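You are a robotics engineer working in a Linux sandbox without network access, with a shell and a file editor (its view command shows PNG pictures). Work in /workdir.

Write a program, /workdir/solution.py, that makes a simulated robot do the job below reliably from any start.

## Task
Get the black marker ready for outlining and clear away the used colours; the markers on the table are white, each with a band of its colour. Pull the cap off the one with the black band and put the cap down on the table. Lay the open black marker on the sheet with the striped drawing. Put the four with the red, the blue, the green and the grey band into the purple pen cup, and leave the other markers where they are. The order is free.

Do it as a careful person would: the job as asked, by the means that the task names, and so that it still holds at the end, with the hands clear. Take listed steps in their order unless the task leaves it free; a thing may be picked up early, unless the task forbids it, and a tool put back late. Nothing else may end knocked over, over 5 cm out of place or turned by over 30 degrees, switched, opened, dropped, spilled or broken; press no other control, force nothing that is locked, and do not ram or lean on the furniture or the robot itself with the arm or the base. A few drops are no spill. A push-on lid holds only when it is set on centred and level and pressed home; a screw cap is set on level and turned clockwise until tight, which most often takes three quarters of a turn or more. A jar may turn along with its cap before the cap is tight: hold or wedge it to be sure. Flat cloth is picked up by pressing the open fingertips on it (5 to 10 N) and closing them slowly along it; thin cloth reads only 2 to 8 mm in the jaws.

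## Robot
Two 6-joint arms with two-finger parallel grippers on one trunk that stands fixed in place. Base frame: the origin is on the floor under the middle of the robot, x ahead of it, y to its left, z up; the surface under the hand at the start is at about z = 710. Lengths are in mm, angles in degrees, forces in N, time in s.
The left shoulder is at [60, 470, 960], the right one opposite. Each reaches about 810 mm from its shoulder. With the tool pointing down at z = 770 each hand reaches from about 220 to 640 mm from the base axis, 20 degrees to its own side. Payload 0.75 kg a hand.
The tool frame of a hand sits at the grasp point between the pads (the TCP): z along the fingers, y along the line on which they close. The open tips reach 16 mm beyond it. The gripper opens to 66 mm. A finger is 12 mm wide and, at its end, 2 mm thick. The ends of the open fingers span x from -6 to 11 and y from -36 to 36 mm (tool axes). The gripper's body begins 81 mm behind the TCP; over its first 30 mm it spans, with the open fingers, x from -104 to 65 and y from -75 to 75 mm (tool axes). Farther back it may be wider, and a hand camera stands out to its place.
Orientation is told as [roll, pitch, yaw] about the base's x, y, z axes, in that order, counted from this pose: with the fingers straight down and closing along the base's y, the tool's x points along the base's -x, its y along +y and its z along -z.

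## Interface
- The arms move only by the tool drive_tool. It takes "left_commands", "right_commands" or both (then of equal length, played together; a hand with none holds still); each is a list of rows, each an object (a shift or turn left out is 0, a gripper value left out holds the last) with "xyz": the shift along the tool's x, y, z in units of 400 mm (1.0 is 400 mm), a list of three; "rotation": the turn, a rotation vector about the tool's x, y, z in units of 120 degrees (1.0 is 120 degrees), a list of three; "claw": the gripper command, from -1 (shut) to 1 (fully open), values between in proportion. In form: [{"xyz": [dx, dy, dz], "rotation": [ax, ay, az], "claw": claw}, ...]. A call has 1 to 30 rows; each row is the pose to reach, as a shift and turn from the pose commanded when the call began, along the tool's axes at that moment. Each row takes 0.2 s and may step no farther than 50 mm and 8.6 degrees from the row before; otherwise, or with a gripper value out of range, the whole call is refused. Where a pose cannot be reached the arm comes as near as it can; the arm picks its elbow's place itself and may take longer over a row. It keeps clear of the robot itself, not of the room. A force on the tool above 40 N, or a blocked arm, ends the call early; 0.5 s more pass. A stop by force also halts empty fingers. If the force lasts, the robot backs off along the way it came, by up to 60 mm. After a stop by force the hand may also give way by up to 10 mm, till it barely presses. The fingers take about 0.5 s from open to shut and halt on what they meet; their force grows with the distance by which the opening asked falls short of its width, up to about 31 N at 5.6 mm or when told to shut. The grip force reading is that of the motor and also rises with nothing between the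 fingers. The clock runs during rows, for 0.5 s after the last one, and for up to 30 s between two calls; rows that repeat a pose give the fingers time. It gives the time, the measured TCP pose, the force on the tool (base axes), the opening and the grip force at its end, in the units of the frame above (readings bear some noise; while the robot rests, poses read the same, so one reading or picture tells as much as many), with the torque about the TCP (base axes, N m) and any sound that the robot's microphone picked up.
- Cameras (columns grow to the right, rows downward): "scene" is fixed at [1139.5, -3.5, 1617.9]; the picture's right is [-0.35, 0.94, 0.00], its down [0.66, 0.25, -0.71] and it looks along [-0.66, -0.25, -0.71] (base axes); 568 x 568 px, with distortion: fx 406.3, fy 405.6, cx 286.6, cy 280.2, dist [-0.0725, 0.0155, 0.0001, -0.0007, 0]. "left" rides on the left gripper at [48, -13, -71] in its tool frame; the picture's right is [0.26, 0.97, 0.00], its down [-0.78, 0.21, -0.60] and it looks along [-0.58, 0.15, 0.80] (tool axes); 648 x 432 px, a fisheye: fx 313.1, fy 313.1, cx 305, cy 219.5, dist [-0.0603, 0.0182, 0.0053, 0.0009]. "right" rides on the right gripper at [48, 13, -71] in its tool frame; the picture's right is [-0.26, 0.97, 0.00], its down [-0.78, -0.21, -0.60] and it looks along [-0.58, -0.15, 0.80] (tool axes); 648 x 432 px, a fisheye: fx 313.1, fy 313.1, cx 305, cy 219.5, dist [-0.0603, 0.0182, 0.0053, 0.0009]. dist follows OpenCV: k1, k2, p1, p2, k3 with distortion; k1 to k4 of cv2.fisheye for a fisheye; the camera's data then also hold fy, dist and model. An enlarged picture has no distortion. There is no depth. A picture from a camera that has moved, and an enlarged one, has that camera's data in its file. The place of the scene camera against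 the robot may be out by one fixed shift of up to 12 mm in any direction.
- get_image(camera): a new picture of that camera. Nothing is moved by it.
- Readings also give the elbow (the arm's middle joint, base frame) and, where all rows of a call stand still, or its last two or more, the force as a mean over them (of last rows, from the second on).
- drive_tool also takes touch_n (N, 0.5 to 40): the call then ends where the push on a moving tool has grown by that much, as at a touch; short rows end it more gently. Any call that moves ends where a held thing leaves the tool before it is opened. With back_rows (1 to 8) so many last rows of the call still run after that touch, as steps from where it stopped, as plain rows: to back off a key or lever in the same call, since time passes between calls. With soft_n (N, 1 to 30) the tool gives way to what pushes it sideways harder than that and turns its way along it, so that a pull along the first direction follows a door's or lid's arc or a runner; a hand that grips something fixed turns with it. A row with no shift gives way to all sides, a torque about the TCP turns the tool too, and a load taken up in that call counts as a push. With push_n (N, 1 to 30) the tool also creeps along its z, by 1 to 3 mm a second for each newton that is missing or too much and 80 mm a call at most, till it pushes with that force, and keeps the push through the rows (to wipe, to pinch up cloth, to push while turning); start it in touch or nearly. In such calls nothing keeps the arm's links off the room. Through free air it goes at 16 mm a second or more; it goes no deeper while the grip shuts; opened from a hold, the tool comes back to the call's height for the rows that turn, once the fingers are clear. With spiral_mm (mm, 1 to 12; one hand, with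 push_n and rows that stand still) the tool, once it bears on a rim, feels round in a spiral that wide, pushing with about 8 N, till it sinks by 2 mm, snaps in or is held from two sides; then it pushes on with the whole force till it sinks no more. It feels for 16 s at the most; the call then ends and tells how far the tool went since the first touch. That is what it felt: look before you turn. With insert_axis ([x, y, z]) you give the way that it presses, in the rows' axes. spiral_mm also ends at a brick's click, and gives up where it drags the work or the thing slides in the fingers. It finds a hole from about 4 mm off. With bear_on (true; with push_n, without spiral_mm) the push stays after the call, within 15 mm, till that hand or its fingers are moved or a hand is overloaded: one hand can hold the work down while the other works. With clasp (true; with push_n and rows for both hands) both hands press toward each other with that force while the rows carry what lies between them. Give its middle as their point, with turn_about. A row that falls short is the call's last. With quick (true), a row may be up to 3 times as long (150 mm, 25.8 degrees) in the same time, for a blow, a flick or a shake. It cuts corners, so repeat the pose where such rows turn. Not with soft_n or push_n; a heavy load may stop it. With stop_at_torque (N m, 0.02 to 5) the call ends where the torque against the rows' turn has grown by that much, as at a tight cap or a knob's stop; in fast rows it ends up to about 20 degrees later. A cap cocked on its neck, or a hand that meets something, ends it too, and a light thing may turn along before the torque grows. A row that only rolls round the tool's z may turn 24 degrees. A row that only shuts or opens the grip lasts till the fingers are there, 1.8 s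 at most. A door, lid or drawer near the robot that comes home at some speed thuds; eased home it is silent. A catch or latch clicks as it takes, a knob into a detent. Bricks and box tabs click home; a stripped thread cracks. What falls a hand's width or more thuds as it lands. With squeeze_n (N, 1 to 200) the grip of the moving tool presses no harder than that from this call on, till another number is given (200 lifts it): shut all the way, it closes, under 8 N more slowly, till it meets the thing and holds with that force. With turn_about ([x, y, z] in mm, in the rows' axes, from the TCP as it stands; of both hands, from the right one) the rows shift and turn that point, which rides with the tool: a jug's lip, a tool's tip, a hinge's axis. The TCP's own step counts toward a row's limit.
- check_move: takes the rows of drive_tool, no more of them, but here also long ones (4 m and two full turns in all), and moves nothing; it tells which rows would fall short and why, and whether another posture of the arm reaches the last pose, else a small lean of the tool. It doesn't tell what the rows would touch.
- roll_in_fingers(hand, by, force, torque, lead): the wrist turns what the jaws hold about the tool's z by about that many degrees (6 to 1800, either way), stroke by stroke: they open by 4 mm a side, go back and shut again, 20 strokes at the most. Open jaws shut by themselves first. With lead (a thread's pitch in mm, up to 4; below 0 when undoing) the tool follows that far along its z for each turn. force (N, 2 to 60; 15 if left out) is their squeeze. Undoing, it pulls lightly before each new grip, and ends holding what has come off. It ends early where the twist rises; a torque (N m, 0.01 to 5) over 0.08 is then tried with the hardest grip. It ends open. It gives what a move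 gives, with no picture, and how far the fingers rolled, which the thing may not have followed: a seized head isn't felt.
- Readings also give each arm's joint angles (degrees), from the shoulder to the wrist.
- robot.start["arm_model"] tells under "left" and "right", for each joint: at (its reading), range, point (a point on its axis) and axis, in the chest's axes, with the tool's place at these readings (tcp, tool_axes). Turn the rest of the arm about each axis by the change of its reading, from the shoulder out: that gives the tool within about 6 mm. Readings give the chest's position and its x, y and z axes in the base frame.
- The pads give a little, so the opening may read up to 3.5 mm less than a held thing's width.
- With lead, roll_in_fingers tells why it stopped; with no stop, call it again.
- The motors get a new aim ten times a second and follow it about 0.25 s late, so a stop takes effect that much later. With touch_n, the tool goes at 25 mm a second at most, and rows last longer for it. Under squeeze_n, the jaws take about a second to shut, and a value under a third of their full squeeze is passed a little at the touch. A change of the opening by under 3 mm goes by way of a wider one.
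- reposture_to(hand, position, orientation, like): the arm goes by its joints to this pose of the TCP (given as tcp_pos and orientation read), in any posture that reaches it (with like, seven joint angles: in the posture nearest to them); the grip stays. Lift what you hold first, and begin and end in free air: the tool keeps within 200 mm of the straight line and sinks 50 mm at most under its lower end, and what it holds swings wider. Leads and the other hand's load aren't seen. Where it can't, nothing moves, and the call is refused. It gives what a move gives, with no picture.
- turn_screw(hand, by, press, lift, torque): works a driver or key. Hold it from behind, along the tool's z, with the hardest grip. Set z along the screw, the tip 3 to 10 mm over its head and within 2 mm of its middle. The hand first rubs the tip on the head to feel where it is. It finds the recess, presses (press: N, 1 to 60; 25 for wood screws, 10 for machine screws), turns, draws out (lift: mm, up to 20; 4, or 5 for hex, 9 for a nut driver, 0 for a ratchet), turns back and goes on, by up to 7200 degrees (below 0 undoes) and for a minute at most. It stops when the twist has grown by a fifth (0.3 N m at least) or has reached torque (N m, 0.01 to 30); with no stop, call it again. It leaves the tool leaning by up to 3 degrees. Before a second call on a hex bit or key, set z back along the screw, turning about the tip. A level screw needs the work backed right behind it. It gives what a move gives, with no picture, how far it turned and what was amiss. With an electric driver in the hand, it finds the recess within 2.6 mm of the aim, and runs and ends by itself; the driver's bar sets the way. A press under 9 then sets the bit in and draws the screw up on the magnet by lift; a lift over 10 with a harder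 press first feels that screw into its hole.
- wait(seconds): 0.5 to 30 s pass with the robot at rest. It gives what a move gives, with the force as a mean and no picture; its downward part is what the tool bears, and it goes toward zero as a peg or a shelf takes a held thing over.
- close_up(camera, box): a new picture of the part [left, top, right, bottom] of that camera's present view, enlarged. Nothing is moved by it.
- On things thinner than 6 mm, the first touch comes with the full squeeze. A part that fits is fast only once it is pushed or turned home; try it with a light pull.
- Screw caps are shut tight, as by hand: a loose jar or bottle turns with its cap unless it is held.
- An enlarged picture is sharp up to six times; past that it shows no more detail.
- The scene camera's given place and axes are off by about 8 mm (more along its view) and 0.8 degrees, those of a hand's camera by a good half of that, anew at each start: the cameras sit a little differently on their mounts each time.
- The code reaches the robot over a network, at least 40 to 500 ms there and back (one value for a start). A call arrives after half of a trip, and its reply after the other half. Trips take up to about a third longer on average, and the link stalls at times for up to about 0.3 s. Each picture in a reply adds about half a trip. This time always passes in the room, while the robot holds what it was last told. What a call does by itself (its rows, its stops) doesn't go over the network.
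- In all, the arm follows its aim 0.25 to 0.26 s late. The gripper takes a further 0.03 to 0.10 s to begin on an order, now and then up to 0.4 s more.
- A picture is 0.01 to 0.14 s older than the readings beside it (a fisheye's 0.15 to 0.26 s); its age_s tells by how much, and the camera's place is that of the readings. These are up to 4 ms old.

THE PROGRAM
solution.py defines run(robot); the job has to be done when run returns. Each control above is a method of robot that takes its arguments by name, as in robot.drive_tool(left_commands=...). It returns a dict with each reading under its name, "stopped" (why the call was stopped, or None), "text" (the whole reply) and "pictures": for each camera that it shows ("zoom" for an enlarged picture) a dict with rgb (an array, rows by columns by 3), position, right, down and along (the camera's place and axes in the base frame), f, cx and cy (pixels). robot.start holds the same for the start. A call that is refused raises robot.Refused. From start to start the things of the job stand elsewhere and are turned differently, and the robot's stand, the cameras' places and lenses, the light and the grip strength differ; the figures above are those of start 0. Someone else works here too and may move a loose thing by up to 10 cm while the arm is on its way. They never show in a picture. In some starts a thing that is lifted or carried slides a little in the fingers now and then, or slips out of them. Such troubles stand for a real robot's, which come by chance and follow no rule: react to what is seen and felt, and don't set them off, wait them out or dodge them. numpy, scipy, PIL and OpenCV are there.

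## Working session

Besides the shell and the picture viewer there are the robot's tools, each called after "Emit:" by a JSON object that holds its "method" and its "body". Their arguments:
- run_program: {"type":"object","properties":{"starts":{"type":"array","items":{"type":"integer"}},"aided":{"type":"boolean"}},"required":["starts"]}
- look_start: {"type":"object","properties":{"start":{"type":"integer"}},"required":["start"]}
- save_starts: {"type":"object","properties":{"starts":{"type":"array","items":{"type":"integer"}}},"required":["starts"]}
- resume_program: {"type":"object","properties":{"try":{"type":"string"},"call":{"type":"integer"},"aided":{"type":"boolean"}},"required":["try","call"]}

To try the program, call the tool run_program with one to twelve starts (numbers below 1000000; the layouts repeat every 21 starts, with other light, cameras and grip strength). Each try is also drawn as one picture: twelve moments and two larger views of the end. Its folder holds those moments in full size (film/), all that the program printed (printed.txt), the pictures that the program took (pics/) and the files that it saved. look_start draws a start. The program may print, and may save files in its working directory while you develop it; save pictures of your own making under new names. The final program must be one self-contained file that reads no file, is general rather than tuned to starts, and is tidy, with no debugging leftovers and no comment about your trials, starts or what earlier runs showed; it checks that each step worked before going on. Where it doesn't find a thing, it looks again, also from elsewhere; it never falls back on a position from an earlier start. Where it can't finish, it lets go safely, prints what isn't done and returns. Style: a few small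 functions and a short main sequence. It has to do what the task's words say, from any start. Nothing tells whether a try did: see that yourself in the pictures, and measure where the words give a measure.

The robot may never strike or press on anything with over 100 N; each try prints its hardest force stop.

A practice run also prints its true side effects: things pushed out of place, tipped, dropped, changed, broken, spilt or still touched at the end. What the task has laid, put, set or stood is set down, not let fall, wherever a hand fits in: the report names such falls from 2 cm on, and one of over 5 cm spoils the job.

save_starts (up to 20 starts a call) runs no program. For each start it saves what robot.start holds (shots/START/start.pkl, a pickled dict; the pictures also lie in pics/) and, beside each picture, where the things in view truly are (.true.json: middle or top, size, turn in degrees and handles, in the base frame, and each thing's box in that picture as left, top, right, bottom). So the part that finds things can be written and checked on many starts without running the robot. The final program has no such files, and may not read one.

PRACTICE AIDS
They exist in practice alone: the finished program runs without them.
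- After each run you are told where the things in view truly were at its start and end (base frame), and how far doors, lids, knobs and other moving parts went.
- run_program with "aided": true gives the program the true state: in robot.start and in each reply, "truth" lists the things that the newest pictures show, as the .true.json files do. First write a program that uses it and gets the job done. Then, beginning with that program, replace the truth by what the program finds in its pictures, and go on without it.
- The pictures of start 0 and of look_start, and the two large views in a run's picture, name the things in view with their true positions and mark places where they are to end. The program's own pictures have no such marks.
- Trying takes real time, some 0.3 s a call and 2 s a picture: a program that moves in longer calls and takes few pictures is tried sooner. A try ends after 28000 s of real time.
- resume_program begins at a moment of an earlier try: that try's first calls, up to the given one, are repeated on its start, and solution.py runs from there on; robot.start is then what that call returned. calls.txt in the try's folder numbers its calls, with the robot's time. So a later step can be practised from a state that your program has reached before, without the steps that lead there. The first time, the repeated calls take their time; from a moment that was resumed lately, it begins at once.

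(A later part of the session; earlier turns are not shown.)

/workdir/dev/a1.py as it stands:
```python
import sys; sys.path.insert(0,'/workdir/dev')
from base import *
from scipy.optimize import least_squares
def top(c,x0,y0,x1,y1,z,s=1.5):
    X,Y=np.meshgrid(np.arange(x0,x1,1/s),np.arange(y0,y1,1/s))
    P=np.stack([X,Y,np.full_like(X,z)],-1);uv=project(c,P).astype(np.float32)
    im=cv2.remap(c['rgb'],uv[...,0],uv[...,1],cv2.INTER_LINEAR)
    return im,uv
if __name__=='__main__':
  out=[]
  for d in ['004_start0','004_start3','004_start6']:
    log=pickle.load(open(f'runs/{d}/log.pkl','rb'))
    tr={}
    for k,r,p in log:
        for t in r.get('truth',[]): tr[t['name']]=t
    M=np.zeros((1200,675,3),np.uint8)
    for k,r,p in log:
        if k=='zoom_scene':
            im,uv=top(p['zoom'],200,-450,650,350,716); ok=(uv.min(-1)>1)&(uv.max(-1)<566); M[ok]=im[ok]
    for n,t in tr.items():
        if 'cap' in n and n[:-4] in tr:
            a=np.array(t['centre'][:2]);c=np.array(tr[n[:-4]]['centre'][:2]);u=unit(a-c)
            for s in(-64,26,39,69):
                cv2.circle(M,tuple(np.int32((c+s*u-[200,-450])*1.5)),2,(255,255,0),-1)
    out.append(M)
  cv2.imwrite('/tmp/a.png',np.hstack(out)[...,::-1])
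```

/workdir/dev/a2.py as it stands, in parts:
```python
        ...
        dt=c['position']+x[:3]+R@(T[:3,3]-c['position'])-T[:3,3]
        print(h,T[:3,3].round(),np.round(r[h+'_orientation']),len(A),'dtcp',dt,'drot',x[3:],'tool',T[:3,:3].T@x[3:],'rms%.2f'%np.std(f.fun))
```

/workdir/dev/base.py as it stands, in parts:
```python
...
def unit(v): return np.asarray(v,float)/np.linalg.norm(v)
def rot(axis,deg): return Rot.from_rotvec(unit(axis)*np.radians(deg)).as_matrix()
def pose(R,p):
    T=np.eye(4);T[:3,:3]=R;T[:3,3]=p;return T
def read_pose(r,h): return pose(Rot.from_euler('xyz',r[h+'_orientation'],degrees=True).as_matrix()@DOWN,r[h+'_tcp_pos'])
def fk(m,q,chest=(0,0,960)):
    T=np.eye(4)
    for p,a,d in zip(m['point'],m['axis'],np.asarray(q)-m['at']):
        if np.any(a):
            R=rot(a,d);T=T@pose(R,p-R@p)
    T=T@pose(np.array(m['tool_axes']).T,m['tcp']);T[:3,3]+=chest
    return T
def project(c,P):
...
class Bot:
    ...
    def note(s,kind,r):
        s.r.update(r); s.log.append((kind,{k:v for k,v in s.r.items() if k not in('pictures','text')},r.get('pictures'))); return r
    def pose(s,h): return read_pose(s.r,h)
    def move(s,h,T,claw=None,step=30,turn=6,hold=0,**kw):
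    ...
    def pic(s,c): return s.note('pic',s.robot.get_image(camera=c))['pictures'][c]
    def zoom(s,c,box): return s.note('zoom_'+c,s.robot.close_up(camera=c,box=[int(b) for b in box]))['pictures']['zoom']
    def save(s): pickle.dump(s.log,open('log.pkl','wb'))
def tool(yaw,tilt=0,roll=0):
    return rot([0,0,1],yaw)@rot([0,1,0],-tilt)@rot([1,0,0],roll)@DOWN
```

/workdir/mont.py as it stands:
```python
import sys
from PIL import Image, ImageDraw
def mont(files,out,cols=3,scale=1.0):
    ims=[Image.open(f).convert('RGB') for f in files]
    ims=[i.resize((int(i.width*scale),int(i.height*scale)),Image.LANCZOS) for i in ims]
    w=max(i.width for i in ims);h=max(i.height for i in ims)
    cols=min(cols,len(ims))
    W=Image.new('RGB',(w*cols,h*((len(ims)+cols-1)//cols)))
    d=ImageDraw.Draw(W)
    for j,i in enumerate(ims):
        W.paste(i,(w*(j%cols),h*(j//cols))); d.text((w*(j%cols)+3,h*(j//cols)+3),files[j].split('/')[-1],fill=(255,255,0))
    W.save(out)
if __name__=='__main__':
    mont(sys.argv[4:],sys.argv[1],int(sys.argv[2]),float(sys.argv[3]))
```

```bash
cd /workdir; cat > dev/e2.py <<'E'
def run(robot):
    b=Bot(robot)
    sc=robot.start['pictures']['scene']
    b.move('left',pose(tool(0),[280,470,1050]))
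    p=np.array([480,-330,950.]); d=unit(sc['position']-p)
    side=unit(np.cross(d,[0,0,1])); dn=np.cross(d,side)
    if dn[2]>0: dn=-dn
    def zz():
        u,v=project(sc,b.pose('right')[:3,3]-dn*90); b.zoom('scene',[u-62,v-62,u+62,v+62])
    for x in (d,np.cross(dn,d)):
        x=-x if x is d else x
        R=np.array([x,np.cross(dn,x),dn]).T
        T=pose(R,p); b.move('right',T); b.move('right',T,hold=2); zz()
        b.move('right',T,claw=-.2,hold=3); zz(); b.move('right',T,claw=1,hold=3)
    T=pose(tool(0),[540,-420,790]); b.move('right',T); b.move('right',T,hold=2)
    for claw in (1,0,-.2,-.6,-1):
        b.move('right',b.pose('right'),claw=claw,hold=4); b.pic('right'); print(claw,b.r['right_finger_gap'],b.r['right_grip_force'])
    b.zoom('right',[180,60,420,260])
    T=pose(tool(0),[540,-420,745]); b.move('right',T,claw=-.2); b.move('right',T,hold=2)
    for i in range(14):
        r=b.note('m',robot.drive_tool(right_commands=[{'xyz':[0,0,3/400]}]*3))
        print(r['right_tcp_pos'],r['right_orientation'],r['right_force'],r.get('right_mean force'),r['stopped'])
    for tn in (2,4,8):
        b.move('right',T); b.move('right',T,hold=2)
        r=b.move('right',pose(tool(0),[540,-420,705]),step=3,touch_n=tn)
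        print(tn,r['right_tcp_pos'],r['right_orientation'],r['right_force'],r['stopped'])
    b.move('right',T)
    b.save()
E
cat dev/base.py dev/e2.py > solution.py
```

```text
(no output)
```

Emit:
{"method": "run_program", "body": {"starts": [8]}}

```text
start 8: the program ran to its end; ended at 61 s after 52 calls; force stops 1, the hardest at 40 N; side effects: none; picture: runs/005_start8/film.png
truly, at the start (base frame, mm): black marker middle [517.0, -187.0, 716.0], turned -88.0 degrees; white table top [440.0, -305.0, 710.0], turned -90.0 degrees; striped drawing middle [352.0, -277.0, 711.0], its own corners [[240.0, -134.0, 710.0], [255.0, -429.0, 719.0], [463.0, -417.0, 726.0], [438.0, -131.0, 730.0]], 100% lying open; red marker middle [296.0, -11.0, 716.0], turned -177.0 degrees; pen cup middle [433.0, 143.0, 759.0], turned -21.0 degrees; grey marker middle [518.0, 16.0, 716.0], turned 79.0 degrees; cornflower blue marker middle [540.0, -80.0, 716.0], turned -26.0 degrees; emerald green marker middle [308.0, 234.0, 716.0], turned -44.0 degrees; mauve marker cap middle [413.0, -105.0, 716.0], turned 87.0 degrees; rose pink marker cap middle [453.0, -111.0, 716.0], turned 101.0 degrees; peach marker cap middle [436.0, -92.0, 716.0], turned 103.0 degrees; mauve marker middle [400.0, -51.0, 716.0], turned 86.0 degrees; rose pink marker middle [442.0, -57.0, 716.0], turned 103.0 degrees; black marker cap middle [522.0, -133.0, 716.0], turned -101.0 degrees; peach marker middle [425.0, -39.0, 716.0], turned 101.0 degrees; cornflower blue marker cap middle [488.0, -62.0, 716.0], turned -16.0 degrees
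truly, at the end (base frame, mm): black marker middle [517.0, -187.0, 716.0], turned -88.0 degrees; white table top [440.0, -305.0, 710.0], turned -90.0 degrees; striped drawing middle [352.0, -277.0, 711.0], its own corners [[240.0, -134.0, 710.0], [255.0, -429.0, 719.0], [463.0, -417.0, 726.0], [438.0, -131.0, 730.0]], 100% lying open; red marker middle [296.0, -11.0, 716.0], turned -177.0 degrees; pen cup middle [433.0, 143.0, 759.0], turned -21.0 degrees; grey marker middle [518.0, 16.0, 716.0], turned 79.0 degrees; cornflower blue marker middle [540.0, -80.0, 716.0], turned -26.0 degrees; emerald green marker middle [308.0, 234.0, 716.0], turned -44.0 degrees; table drawer middle [377.0, -295.0, 590.0], slid to 0.0 (shut 0.0, open 300.0); black marker cap middle [522.0, -133.0, 716.0], turned -101.0 degrees; rose pink marker cap middle [453.0, -111.0, 716.0], turned 101.0 degrees; mauve marker cap middle [413.0, -105.0, 716.0], turned 87.0 degrees; peach marker cap middle [436.0, -92.0, 716.0], turned 103.0 degrees; cornflower blue marker cap middle [488.0, -62.0, 716.0], turned -16.0 degrees; emerald green marker cap middle [306.0, 288.0, 716.0], turned -22.0 degrees; grey marker cap middle [518.0, -38.0, 716.0], turned -90.0 degrees
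truly, parts that move: table drawer slides from 0 (shut) to 300 (open) mm: 0 at the start, 0 to 0 on the way, 0 at the end
1 66.3 0.1
0 33.0 0.1
-0.2 25.9 0.1
-0.6 13.0 0.1
-1 0.0 19.3
[540.1, -419.6, 740.8] [0.0, -0.4, -0.1] [1.8, -0.3, 4.2] [1.13, -0.21, 5.0] None
[539.9, -419.6, 737.9] [0.0, -0.4, -0.1] [0.4, -0.4, 4.7] [1.16, -0.28, 4.95] None
[539.6, -419.7, 734.7] [0.0, -0.4, -0.1] [1.2, -1.1, 4.4] [1.18, -0.01, 5.01] None
[538.6, -419.3, 730.5] [-0.1, -0.1, -0.1] [-5.1, -0.7, 5.0] [-4.37, -0.87, 5.34] None
[538.0, -419.4, 727.8] [-0.1, -0.1, -0.1] [-6.0, -0.4, 5.7] [-5.97, -1.13, 5.36] None
[537.6, -419.5, 726.0] [-0.1, 0.0, -0.1] [-11.9, -1.5, 10.2] [-12.4, -1.71, 9.39] None
[537.7, -419.6, 725.9] [-0.1, 0.0, 0.0] [-12.1, -2.4, 13.4] [-11.41, -1.33, 12.9] None
[537.8, -419.6, 725.8] [-0.1, 0.0, 0.0] [-16.1, -1.6, 18.8] [-15.01, -2.17, 18.01] None
[537.9, -419.6, 725.7] [-0.1, 0.0, 0.0] [-20.1, -3.3, 24.6] [-19.23, -1.93, 23.19] None
[538.0, -419.7, 725.6] [-0.1, 0.0, 0.0] [-24.6, -3.1, 28.6] [-23.83, -2.81, 28.24] None
[537.6, -419.6, 725.9] [-0.1, 0.1, 0.0] [1.2, 0.1, 3.9] [-25.78, -3.35, 30.89] stopped in row 3 (right hand): the force on the tool passed its limit at 40 N (the readings are from after the stop); the commanded pose is now the measured one
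[537.7, -419.5, 725.9] [-0.1, 0.1, 0.2] [0.6, 1.4, 6.2] [1.05, 0.25, 6.22] None
[537.9, -419.5, 725.9] [-0.1, 0.0, 0.3] [-3.0, 0.1, 11.4] [-3.67, 0.2, 9.74] None
[538.0, -419.5, 725.8] [-0.1, 0.0, 0.3] [-8.4, -1.4, 14.8] [-8.36, -1.05, 14.31] None
2 [538.3, -420.5, 741.4] [-0.1, 0.7, -0.1] [8.9, 1.2, 0.2] stopped in row 3 (right hand): the force on the tool changed by as much as was asked; the commanded pose now lies on the row's line, as far along as the tool got
4 [540.1, -419.9, 739.9] [0.0, -0.3, -0.1] [-5.8, -0.9, -1.2] stopped in row 5 (right hand): the force on the tool changed by as much as was asked; the commanded pose now lies on the row's line, as far along as the tool got
8 [540.2, -420.1, 740.8] [0.1, -0.2, 0.0] [7.6, 0.8, -1.0] stopped in row 5 (right hand): the force on the tool changed by as much as was asked; the commanded pose now lies on the row's line, as far along as the tool got
```

```bash
cd /workdir; python3 mont.py /tmp/a.png 4 0.8 $(ls runs/005_start8/pics/*.png | tail -n +4)
```

```text
(no output)
```

View /tmp/a.png

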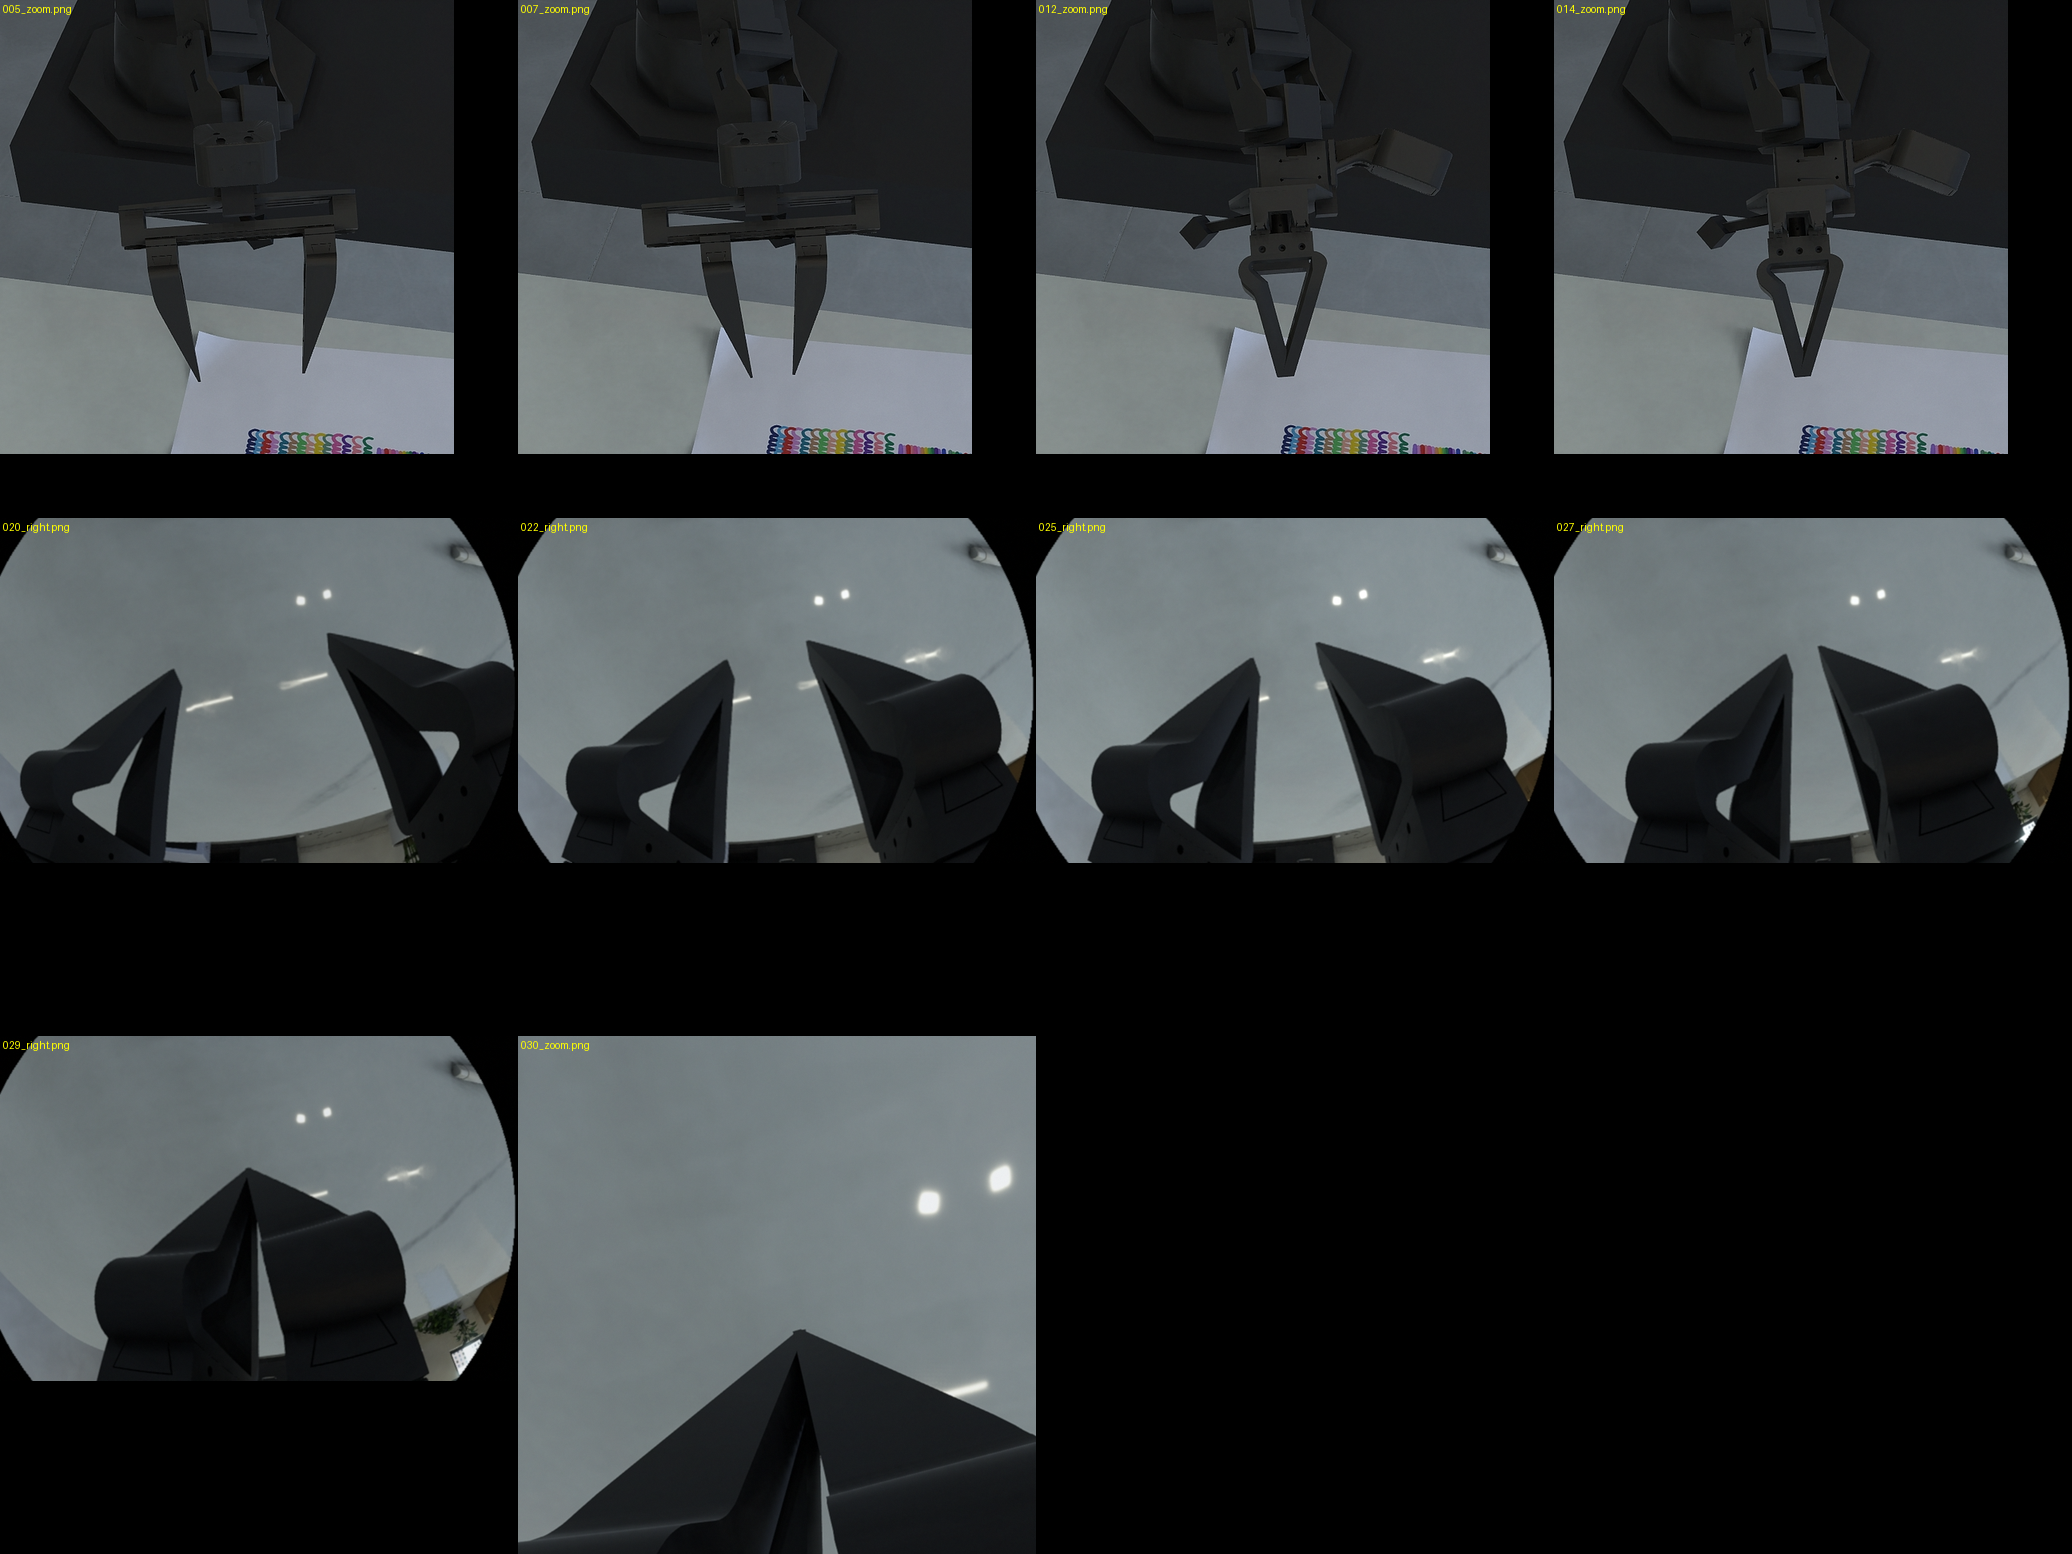

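```bash
cd /workdir; cat >> dev/base.py <<'E'
def rays(c,uv):
    K=np.array([[c['f'],0,c['cx']],[0,c.get('fy',c['f']),c['cy']],[0,0,1]]);uv=np.asarray(uv,float).reshape(-1,1,2)
    if c.get('model')=='fisheye': n=cv2.fisheye.undistortPoints(uv,K,np.asarray(c['dist'],float))
    else: n=cv2.undistortPoints(uv,K,np.asarray(c.get('dist',np.zeros(5)),float))
    return np.c_[n.reshape(-1,2),np.ones(len(uv))]@np.array([c['right'],c['down'],c['along']])
E
cat > dev/a3.py <<'E'
import sys; sys.path.insert(0,'/workdir/dev')
from base import *
from scipy.optimize import least_squares
np.set_printoptions(suppress=True,precision=1,linewidth=160)
def tips(c,T,gap):
    g=c['rgb'].max(-1).astype(float);out=[]
    for s in(-1,1):
        u,v=project(c,T[:3,:3]@[5,s*(gap/2+1),16]+T[:3,3]).astype(int)
        w=g[v-40:v+40,u-40:u+40]
        m=(w<(np.percentile(w,5)+np.percentile(w,70))/2).astype(np.uint8)
        n,l=cv2.connectedComponents(m);k=np.bincount(l[-3][l[-3]>0]).argmax()
        yy,xx=np.nonzero(l==k);j=np.argmin(yy+s*.3*xx)
        out.append((xx[j]+u-40,yy[j]+v-40))
    return np.array(out,float)
L=[]
for h in('left','right'):
  A=[]
  for i in range(21):
    s=pickle.load(open(f'shots/{i}/start.pkl','rb'));c=s['pictures'][h];T=read_pose(s,h);gap=s[h+'_finger_gap']
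    t=tips(c,T,gap)
    P=np.array([T[:3,:3]@[5,sg*(gap/2+1),16]+T[:3,3] for sg in(-1,1)])
    f=least_squares(lambda x:(project(c,P-T[:3,:3]@x)-t).ravel(),np.zeros(3))
    print(h,i,c['f'],c['cx'],c['cy'],gap,t.ravel(),f.x,f.fun,T[:3,:3].T@(c['position']-T[:3,3]));A.append(f.x)
  print(np.mean(A,0),np.std(A,0))
E
python3 dev/a3.py
```

```text
left 0 313.1 305.0 219.5 66.1 [232. 126. 431. 176.] [-6.8 -7.3 -2.2] [ 0.1 -0.7 -0.2  0.7] [ 47.2 -13.4 -71.3]
left 1 313.1 305.0 219.5 66.1 [204. 159. 396. 204.] [ 6.5 -0.3 -2.7] [-0.1  0.6  0.2 -0.6] [ 47.9 -12.1 -71.3]
left 2 313.1 305.0 219.5 66.1 [203. 125. 411. 177.] [-7.4  1.6  0.5] [-0.1  0.7  0.2 -0.8] [ 48.6 -13.3 -71.3]
left 3 313.1 305.0 219.5 65.8 [244. 131. 403. 182.] [  3.6  -8.8 -23.7] [-1.   5.2  1.7 -5.6] [ 49.  -13.1 -71.3]
left 4 313.1 305.0 219.5 66.0 [210. 146. 397. 190.] [ 2.7 -0.7 -7.6] [-0.   0.2  0.1 -0.2] [ 48.9 -12.4 -71. ]
left 5 313.1 305.0 219.5 66.1 [206. 133. 412. 185.] [-5.3  0.4  0.6] [-0.2  1.2  0.4 -1.3] [ 48.9 -13.4 -71. ]
left 6 313.1 305.0 219.5 66.1 [202. 131. 410. 181.] [-4.3  0.8  1.2] [-0.1  0.3  0.1 -0.3] [ 47.  -12.5 -71.5]
left 7 313.1 305.0 219.5 65.9 [184. 139. 399. 188.] [-3.9  5.9  5. ] [ 0.  -0.1 -0.   0.1] [ 48.5 -13.3 -71.3]
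left 8 313.1 305.0 219.5 65.7 [207. 135. 414. 187.] [-3.8 -0.5  2.3] [-0.2  1.1  0.3 -1.1] [ 47.4 -13.4 -71.3]
left 9 313.1 305.0 219.5 65.9 [204. 153. 388. 196.] [ 6.   1.4 -8.7] [-0.1  0.6  0.2 -0.6] [ 48.7 -12.7 -70.7]
left 10 313.1 305.0 219.5 66.0 [236. 128. 403. 182.] [  3.2  -6.4 -19. ] [-1.1  5.9  1.9 -6.3] [ 46.9 -13.1 -71.2]
left 11 313.1 305.0 219.5 65.8 [202. 119. 401. 167.] [-8.6  3.1 -5.9] [-0.   0.3  0.1 -0.3] [ 49.8 -12.7 -70.4]
left 12 313.1 305.0 219.5 65.9 [211. 149. 403. 195.] [ 1.8 -1.6 -3.8] [-0.1  0.5  0.1 -0.5] [ 49.  -12.8 -71.2]
left 13 313.1 305.0 219.5 65.8 [212. 146. 406. 191.] [ 1.2 -3.  -3.4] [ 0.1 -0.4 -0.1  0.4] [ 47.8 -11.8 -71.2]
left 14 313.1 305.0 219.5 66.3 [201. 134. 404. 183.] [-3.7  2.3 -1.3] [-0.1  0.5  0.1 -0.5] [ 48.9 -13.2 -71.1]
left 15 313.1 305.0 219.5 65.9 [225. 128. 404. 177.] [ -0.6  -4.5 -13.5] [-0.4  2.1  0.7 -2.3] [ 47.9 -11.6 -71.1]
left 16 313.1 305.0 219.5 66.0 [192. 126. 391. 184.] [-2.   6.1 -2.3] [-1.   5.6  1.7 -5.8] [ 47.3 -13.3 -71.3]
left 17 313.1 305.0 219.5 66.0 [221. 137. 412. 185.] [-2.1 -3.5 -5.5] [-0.1  0.5  0.2 -0.6] [ 48.7 -13.2 -71.5]
left 18 313.1 305.0 219.5 65.9 [194. 148. 384. 191.] [ 4.9  3.8 -5.8] [ 0.  -0.2 -0.   0.2] [ 47.7 -11.5 -71.3]
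left 19 313.1 305.0 219.5 66.0 [208. 158. 399. 204.] [ 6.3 -0.1 -2.7] [-0.2  0.9  0.3 -1. ] [ 47.6 -13.9 -71.5]
left 20 313.1 305.0 219.5 66.0 [207. 132. 416. 181.] [-6.9 -0.3  1.4] [ 0.2 -0.8 -0.3  0.9] [ 49.  -13.1 -71. ]
[-0.9 -0.6 -4.6] [4.8 3.9 6.8]
right 0 313.1 305.0 219.5 65.8 [190. 180. 400. 128.] [-6.9  1.   2.4] [-0.1 -0.2  0.   0.2] [ 47.6  13.1 -71.3]
right 1 313.1 305.0 219.5 65.9 [198. 182. 412. 132.] [-6.6 -1.4  3.5] [ 0.1  0.4 -0.1 -0.3] [ 48.4  12.8 -70.9]
right 2 313.1 305.0 219.5 66.2 [208. 194. 393. 143.] [ 3.   3.3 -7.9] [-1.  -3.6  0.7  3.4] [ 48.2  12.1 -71. ]
right 3 313.1 305.0 219.5 66.1 [204. 175. 408. 127.] [-5.2 -1.5 -1.9] [ 0.2  0.5 -0.1 -0.5] [ 47.8  12.4 -71.1]
right 4 313.1 305.0 219.5 66.1 [205. 187. 405. 138.] [-1.7 -0.  -1.5] [-0.2 -0.6  0.1  0.6] [ 48.2  12.3 -71.4]
right 5 313.1 305.0 219.5 66.3 [195. 193. 385. 146.] [ 1.2  6.8 -4.7] [-0.1 -0.5  0.1  0.4] [ 48.   12.2 -71.5]
right 6 313.1 305.0 219.5 65.8 [198. 172. 390. 124.] [-5.3  2.3 -7.2] [-0. -0.  0.  0.] [ 47.9  13.1 -71.2]
right 7 313.1 305.0 219.5 66.2 [214. 170. 415. 103.] [-8.7 -5.2 -3.7] [-2.9 -9.3  1.5  9.1] [ 47.5  12.3 -71. ]
right 8 313.1 305.0 219.5 65.7 [217. 189. 410. 144.] [ 2.3 -3.1 -4.4] [-0.1 -0.3  0.   0.3] [ 47.6  13.1 -71.3]
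right 9 313.1 305.0 219.5 66.0 [210. 189. 428. 106.] [-10.   -6.6   6.5] [ -4.7 -15.7   2.5  15.2] [ 48.3  12.4 -71.1]
right 10 313.1 305.0 219.5 66.1 [197. 204. 428. 144.] [-4.5 -4.1 13.1] [-0.9 -3.2  0.6  3. ] [ 47.8  13.5 -71.2]
right 11 313.1 305.0 219.5 66.0 [199. 180. 419. 127.] [-8.1 -3.2  5.5] [-0.1 -0.4  0.1  0.4] [ 48.2  12.6 -71. ]
right 12 313.1 305.0 219.5 66.1 [194. 165. 415. 107.] [-13.8  -3.1   3.8] [-0.7 -2.   0.3  2. ] [ 48.8  12.5 -70.9]
right 13 313.1 305.0 219.5 66.1 [211. 175. 419. 126.] [-6.1 -5.4 -0.3] [-0.1 -0.3  0.   0.3] [ 48.3  12.9 -71.2]
right 14 313.1 305.0 219.5 66.1 [200. 184. 397. 136.] [-1.9  2.5 -3.2] [-0.1 -0.3  0.   0.3] [ 47.8  12.2 -71.3]
right 15 313.1 305.0 219.5 66.0 [196. 184. 411. 132.] [-6.8 -1.1  4.7] [-0.1 -0.4  0.1  0.3] [ 48.6  12.9 -71.4]
right 16 313.1 305.0 219.5 66.0 [194. 207. 380. 160.] [ 6.3  8.1 -3.7] [-0.4 -1.5  0.3  1.4] [ 47.6  13.2 -71.1]
right 17 313.1 305.0 219.5 65.9 [202. 185. 390. 139.] [-0.3  4.3 -7.1] [-0.1 -0.4  0.1  0.4] [ 48.2  12.  -71.4]
right 18 313.1 305.0 219.5 65.8 [196. 190. 416. 138.] [-5.7 -1.8  7.6] [-0.1 -0.3  0.1  0.3] [ 48.4  13.1 -71.3]
right 19 313.1 305.0 219.5 66.2 [203. 172. 409. 122.] [-6.6 -2.  -1.8] [-0.1 -0.4  0.1  0.3] [ 47.6  12.5 -70.9]
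right 20 313.1 305.0 219.5 66.0 [220. 173. 411. 128.] [-2.3 -3.9 -8.6] [-0.1 -0.2  0.   0.2] [ 48.2  12.3 -71.2]
[-4.2 -0.7 -0.4] [4.7 3.9 5.7]
```

```bash
cd /workdir; python3 - <<'E'
s=open('dev/a2.py').read()
s=s.replace("        print(h,T[:3,3].round()","        res.append((d,h,r,c,pa,pb,x))\n        if 0: print(h,T[:3,3].round()")+"pickle.dump(res,open('/tmp/res.pkl','wb'))\n"
open('dev/a2.py','w').write(s)
E
python3 dev/a2.py >/dev/null; cat > dev/a4.py <<'E'
import sys; sys.path.insert(0,'/workdir/dev')
from base import *
from scipy.optimize import least_squares
np.set_printoptions(suppress=True,precision=1,linewidth=160)
res=pickle.load(open('/tmp/res.pkl','rb'))
def campose(c): return pose(np.array([c['right'],c['down'],c['along']]).T,c['position'])
def small(x): return pose(Rot.from_rotvec(x[3:6],degrees=True).as_matrix(),x[:3])
for d in ['004_start0','004_start3','004_start6']:
    D=[x for x in res if x[0]==d and x[1]=='right']
    def err(x,mode):
        out=[]
        for _,h,r,c,pa,pb,xx in D:
            m=r['arm_model'][h];q=np.array(r[h+'_joint angles']);T=read_pose(r,h);C=campose(c)
            Ct=pose(Rot.from_rotvec(xx[3:],degrees=True).as_matrix()@C[:3,:3],C[:3,3]+xx[:3])
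            if mode=='joint': Tn=fk(m,q+np.insert(x[6:12],2,0))@np.linalg.inv(fk(m,q))@T
            elif mode=='base': Tn=pose(small(x[6:])[:3,:3]@T[:3,:3],T[:3,3]+x[6:9])
            Tt=Ct@np.linalg.inv(small(x[:6])@np.linalg.inv(T)@C)
            out.append(np.r_[Tn[:3,3]-Tt[:3,3],3*Rot.from_matrix(Tn[:3,:3]@Tt[:3,:3].T).as_rotvec(degrees=True)])
        return np.array(out)
    for mode in('joint','base'):
        f=least_squares(lambda x:np.r_[err(x,mode).ravel(),x[:3]/5,x[3:6]/.5,x[6:]/10],np.zeros(12))
        e=err(f.x,mode);print(d,mode,f.x,'rms',np.sqrt((e**2).mean(0))/[1,1,1,3,3,3])
E
python3 dev/a4.py
```

```text
004_start0 joint [-4.   2.6  3.6  0.1 -0.4  0.  -0.4 -0.6  0.5  1.3 -0.6  1.5] rms [1.  0.8 0.6 0.2 0.3 0.1]
004_start0 base [-4.2  2.5  3.8  0.1 -0.4  0.6 -1.   0.5  1.8  1.3  0.2 -1.8] rms [1.6 1.3 0.9 0.2 0.3 0.2]
004_start3 joint [-2.7 -1.3  0.4  0.3 -0.6  0.   1.1 -1.2  1.4 -0.4 -2.1  1.9] rms [1.8 1.9 0.8 0.5 0.4 0.1]
004_start3 base [-3.9 -2.  -0.3 -0.1 -0.3  1.1 -6.6  5.9  1.9  1.  -1.9  0.4] rms [1.9 1.2 1.7 0.4 0.5 0.1]
004_start6 joint [-2.8  3.7 -5.5  0.7 -0.3 -0.   0.5 -0.2  0.8 -0.3 -2.1 -2.5] rms [1.2 1.8 0.9 0.3 0.4 0.1]
004_start6 base [-3.5  3.  -7.7  0.3 -0.2 -1.8 -0.1  4.4 -4.1  0.6 -1.7  1.1] rms [0.8 1.6 1.4 0.4 0.4 0.2]
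```

```bash
cd /workdir; cat >> dev/base.py <<'E'
SHOULDER={'left':np.array([60.,470.,960.]),'right':np.array([60.,-470.,960.])}
UPPER,FORE,HAND,CROOK=305.9,300.,200.,11.3
FLANGE=np.array([[0.,0,1],[0,1,0],[-1,0,0]])
LOW=np.array([-170,-60,25,-170,14,-170]);HIGH=np.array([170,68,150,170,122,170])
def forward(h,q):
    a,b=np.radians([q[1]+CROOK,q[1]+q[2]])
    w=rot([0,0,1],q[0])@[UPPER*np.sin(a)+FORE*np.sin(b),0,UPPER*np.cos(a)+FORE*np.cos(b)]
    R=(Rot.from_euler('ZY',[q[0],q[1]+q[2]-90],degrees=True)*Rot.from_euler('XYX',q[3:],degrees=True)).as_matrix()@FLANGE
    return pose(R,SHOULDER[h]+w+HAND*R[:,2])
def joints(h,T):
    x,y,z=T[:3,3]-HAND*T[:3,2]-SHOULDER[h];d=np.sqrt(x*x+y*y+z*z)
    corner=lambda a,b,c:np.degrees(np.arccos(np.clip((a*a+b*b-c*c)/(2*a*b),-1,1)))
    q0=np.degrees(np.arctan2(y,x));q1=np.degrees(np.arccos(z/d))-corner(UPPER,d,FORE)-CROOK;q2=180-corner(UPPER,FORE,d)+CROOK
    W=Rot.from_euler('ZY',[q0,q1+q2-90],degrees=True).inv()*Rot.from_matrix(T[:3,:3]@FLANGE.T)
    return np.r_[q0,q1,q2,W.as_euler('XYX',degrees=True)]
def margin(h,T):
    q=joints(h,T);return min((q-LOW).min(),(HIGH-q).min())
def travel(b,h,T):
    T0=b.pose(h);q0,q1=joints(h,T0),joints(h,T)
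    n=int(max(np.abs(q1-q0).sum()/7,np.linalg.norm(T[:3,3]-T0[:3,3])/30))+2
    path=[T0]
    for t in np.linspace(0,1,n+1)[1:]:
        P=forward(h,q0+t*(q1-q0));P[2,3]=max(P[2,3],T0[2,3]+t*(T[2,3]-T0[2,3]));path.append(P)
    for i in range(0,n,20):
        D=[np.linalg.inv(path[i])@P for P in path[i+1:i+21]]
        r=b.note('move',b.robot.drive_tool(**{h+'_commands':[{'xyz':list(d[:3,3]/400),'rotation':list(Rot.from_matrix(d[:3,:3]).as_rotvec(degrees=True)/120)} for d in D]}))
        if r['stopped']: print('stopped',r['stopped'])
E
cat > dev/e3.py <<'E'
def run(robot):
    b=Bot(robot)
    tr={t['name']:t for t in robot.start['truth']}
    c=np.array(tr['mauve marker']['centre']);sh=np.array(tr['striped drawing']['centre'])+[40,30,0]
    sc=robot.start['pictures']['scene']
    b.move('left',pose(tool(0),[280,470,1050])); b.move('right',pose(tool(0),[280,-470,1050]))
    for d in ([0,-200,0],[50,0,0],[-20,220,0]):
        u,v=project(sc,c+d); b.zoom('scene',[u-65,v-65,u+65,v+65])
    rng=np.random.default_rng(1);h='right';n=0
    while n<26:
        tilt=rng.uniform(0,25) if n<7 else rng.uniform(25,65)
        R=tool(rng.uniform(-100,150),tilt)@rot([0,0,1],rng.uniform(-180,180))
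        v=R@unit([-.3,0,1])
        if v[2]>-.6: continue
        p=sh-v*rng.uniform(230,300)-R@[48,13,-71];T=pose(R,p)
        if margin(h,T)<3 or p[2]<860 or min(p[0],(p-200*R[:,2])[0])<250: continue
        n+=1
        travel(b,h,T);e=b.pose(h)[:3,3]-p;b.move(h,T,hold=2);b.pic(h)
        q=np.delete(b.r[h+'_joint angles'],2)
        if np.abs(q-joints(h,T)).max()>4 or np.abs(e).max()>20: print(n,e.round(),q,joints(h,T).round())
    b.save()
E
cat dev/base.py dev/e3.py > solution.py
```

```text
(no output)
```

Emit:
{"method": "run_program", "body": {"starts": [21,24], "aided": true}}

```text
start 21: the program ran to its end; ended at 273 s after 109 calls; force stops 0; side effects: none; picture: runs/006_start21/film.png
truly, at the start (base frame, mm): black marker middle [517.0, -237.0, 716.0], turned -88.0 degrees; white table top [440.0, -355.0, 710.0], turned -90.0 degrees; striped drawing middle [352.0, -327.0, 711.0], its own corners [[240.0, -184.0, 710.0], [255.0, -479.0, 719.0], [463.0, -467.0, 726.0], [438.0, -181.0, 730.0]], 100% lying open; red marker middle [296.0, -61.0, 716.0], turned -177.0 degrees; pen cup middle [418.0, 108.0, 759.0], turned -1.0 degrees; grey marker middle [518.0, -34.0, 716.0], turned 79.0 degrees; cornflower blue marker middle [540.0, -130.0, 716.0], turned -26.0 degrees; emerald green marker middle [308.0, 184.0, 716.0], turned -44.0 degrees; red marker cap middle [348.0, -45.0, 716.0], turned -154.0 degrees; peach marker middle [425.0, -89.0, 716.0], turned 101.0 degrees; mauve marker middle [400.0, -101.0, 716.0], turned 86.0 degrees; emerald green marker cap middle [306.0, 238.0, 716.0], turned -22.0 degrees; rose pink marker middle [442.0, -107.0, 716.0], turned 103.0 degrees; cornflower blue marker cap middle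 [488.0, -112.0, 716.0], turned -16.0 degrees; peach marker cap middle [436.0, -142.0, 716.0], turned 103.0 degrees; grey marker cap middle [518.0, -88.0, 716.0], turned -90.0 degrees
truly, at the end (base frame, mm): black marker middle [517.0, -237.0, 716.0], turned -88.0 degrees; white table top [440.0, -355.0, 710.0], turned -90.0 degrees; striped drawing middle [352.0, -327.0, 711.0], its own corners [[240.0, -184.0, 710.0], [255.0, -479.0, 719.0], [463.0, -467.0, 726.0], [438.0, -181.0, 730.0]], 100% lying open; red marker middle [296.0, -61.0, 716.0], turned -177.0 degrees; pen cup middle [418.0, 108.0, 759.0], turned -1.0 degrees; grey marker middle [518.0, -34.0, 716.0], turned 79.0 degrees; cornflower blue marker middle [540.0, -130.0, 716.0], turned -26.0 degrees; emerald green marker middle [308.0, 184.0, 716.0], turned -44.0 degrees; black marker cap middle [522.0, -183.0, 716.0], turned -101.0 degrees; rose pink marker cap middle [453.0, -161.0, 716.0], turned 101.0 degrees; mauve marker cap middle [413.0, -155.0, 716.0], turned 87.0 degrees; peach marker cap middle [436.0, -142.0, 716.0], turned 103.0 degrees; table drawer middle [377.0, -345.0, 590.0], slid to 0.0 (shut 0.0, open 300.0); cornflower blue marker cap middle [488.0, -112.0, 716.0], turned -16.0 degrees; rose pink marker middle [442.0, -107.0, 716.0], turned 103.0 degrees; mauve marker middle [400.0, -101.0, 716.0], turned 86.0 degrees
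truly, parts that move: table drawer slides from 0 (shut) to 300 (open) mm: 0 at the start, 0 to 0 on the way, 0 at the end

start 24: the program ran to its end; ended at 240 s after 108 calls; force stops 0; side effects: none; picture: runs/006_start24/film.png
truly, at the start (base frame, mm): black marker middle [517.0, -137.0, 716.0], turned -88.0 degrees; white table top [440.0, -255.0, 710.0], turned -90.0 degrees; striped drawing middle [352.0, -226.0, 711.0], its own corners [[240.0, -83.0, 710.0], [255.0, -379.0, 719.0], [463.0, -367.0, 726.0], [438.0, -81.0, 730.0]], 100% lying open; red marker middle [296.0, 39.0, 716.0], turned -177.0 degrees; pen cup middle [411.0, 197.0, 759.0], turned 140.0 degrees; grey marker middle [518.0, 66.0, 716.0], turned 79.0 degrees; cornflower blue marker middle [540.0, -30.0, 716.0], turned -26.0 degrees; emerald green marker middle [308.0, 284.0, 716.0], turned -44.0 degrees; red marker cap middle [348.0, 55.0, 716.0], turned -154.0 degrees; mauve marker cap middle [413.0, -54.0, 716.0], turned 87.0 degrees; mauve marker middle [400.0, -1.0, 716.0], turned 86.0 degrees; peach marker middle [425.0, 11.0, 716.0], turned 101.0 degrees; emerald green marker cap middle [306.0, 338.0, 716.0], turned -22.0 degrees; peach marker cap middle [436.0, -42.0, 716.0], turned 103.0 degrees; rose pink marker cap middle [453.0, -61.0, 716.0], turned 101.0 degrees; rose pink marker middle [442.0, -7.0, 716.0], turned 103.0 degrees
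truly, at the end (base frame, mm): black marker middle [517.0, -137.0, 716.0], turned -88.0 degrees; white table top [440.0, -255.0, 710.0], turned -90.0 degrees; striped drawing middle [352.0, -226.0, 711.0], its own corners [[240.0, -83.0, 710.0], [255.0, -379.0, 719.0], [463.0, -367.0, 726.0], [438.0, -81.0, 730.0]], 100% lying open; red marker middle [296.0, 39.0, 716.0], turned -177.0 degrees; pen cup middle [411.0, 197.0, 759.0], turned 140.0 degrees; grey marker middle [518.0, 66.0, 716.0], turned 79.0 degrees; cornflower blue marker middle [540.0, -30.0, 716.0], turned -26.0 degrees; emerald green marker middle [308.0, 284.0, 716.0], turned -44.0 degrees; mauve marker cap middle [413.0, -54.0, 716.0], turned 87.0 degrees; rose pink marker cap middle [453.0, -61.0, 716.0], turned 101.0 degrees; peach marker cap middle [436.0, -42.0, 716.0], turned 103.0 degrees; black marker cap middle [522.0, -82.0, 716.0], turned -101.0 degrees; table drawer middle [377.0, -245.0, 590.0], slid to 0.0 (shut 0.0, open 300.0); mauve marker middle [400.0, -1.0, 716.0], turned 86.0 degrees; rose pink marker middle [442.0, -7.0, 716.0], turned 103.0 degrees; cornflower blue marker cap middle [488.0, -12.0, 716.0], turned -16.0 degrees
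truly, parts that move: table drawer slides from 0 (shut) to 300 (open) mm: 0 at the start, 0 to 0 on the way, 0 at the end
```

```bash
cd /workdir; cat > dev/a5.py <<'E'
import sys; sys.path.insert(0,'/workdir/dev')
from a1 import *
rows=[]
for d,idx in [('004_start0',[2,6,7,15,17]),('004_start3',[2,6,7,15,17]),('004_start6',[2,6,7,15,17])]:
    log=pickle.load(open(f'runs/{d}/log.pkl','rb'))
    c0=np.array([t for t in log[0][1]['truth'] if t['name']=='mauve marker'][0]['centre'])
    pics=[list(p.values())[0] for k,r,p in log if k=='pic' and 'scene' not in p]
    rows.append(np.hstack([top(pics[i],c0[0]-60,c0[1]-200,c0[0]+220,c0[1]+160,716,1.25)[0] for i in idx]))
cv2.imwrite('/tmp/a.png',np.vstack(rows)[...,::-1])
E
python3 dev/a5.py
```

```text
(no output)
```

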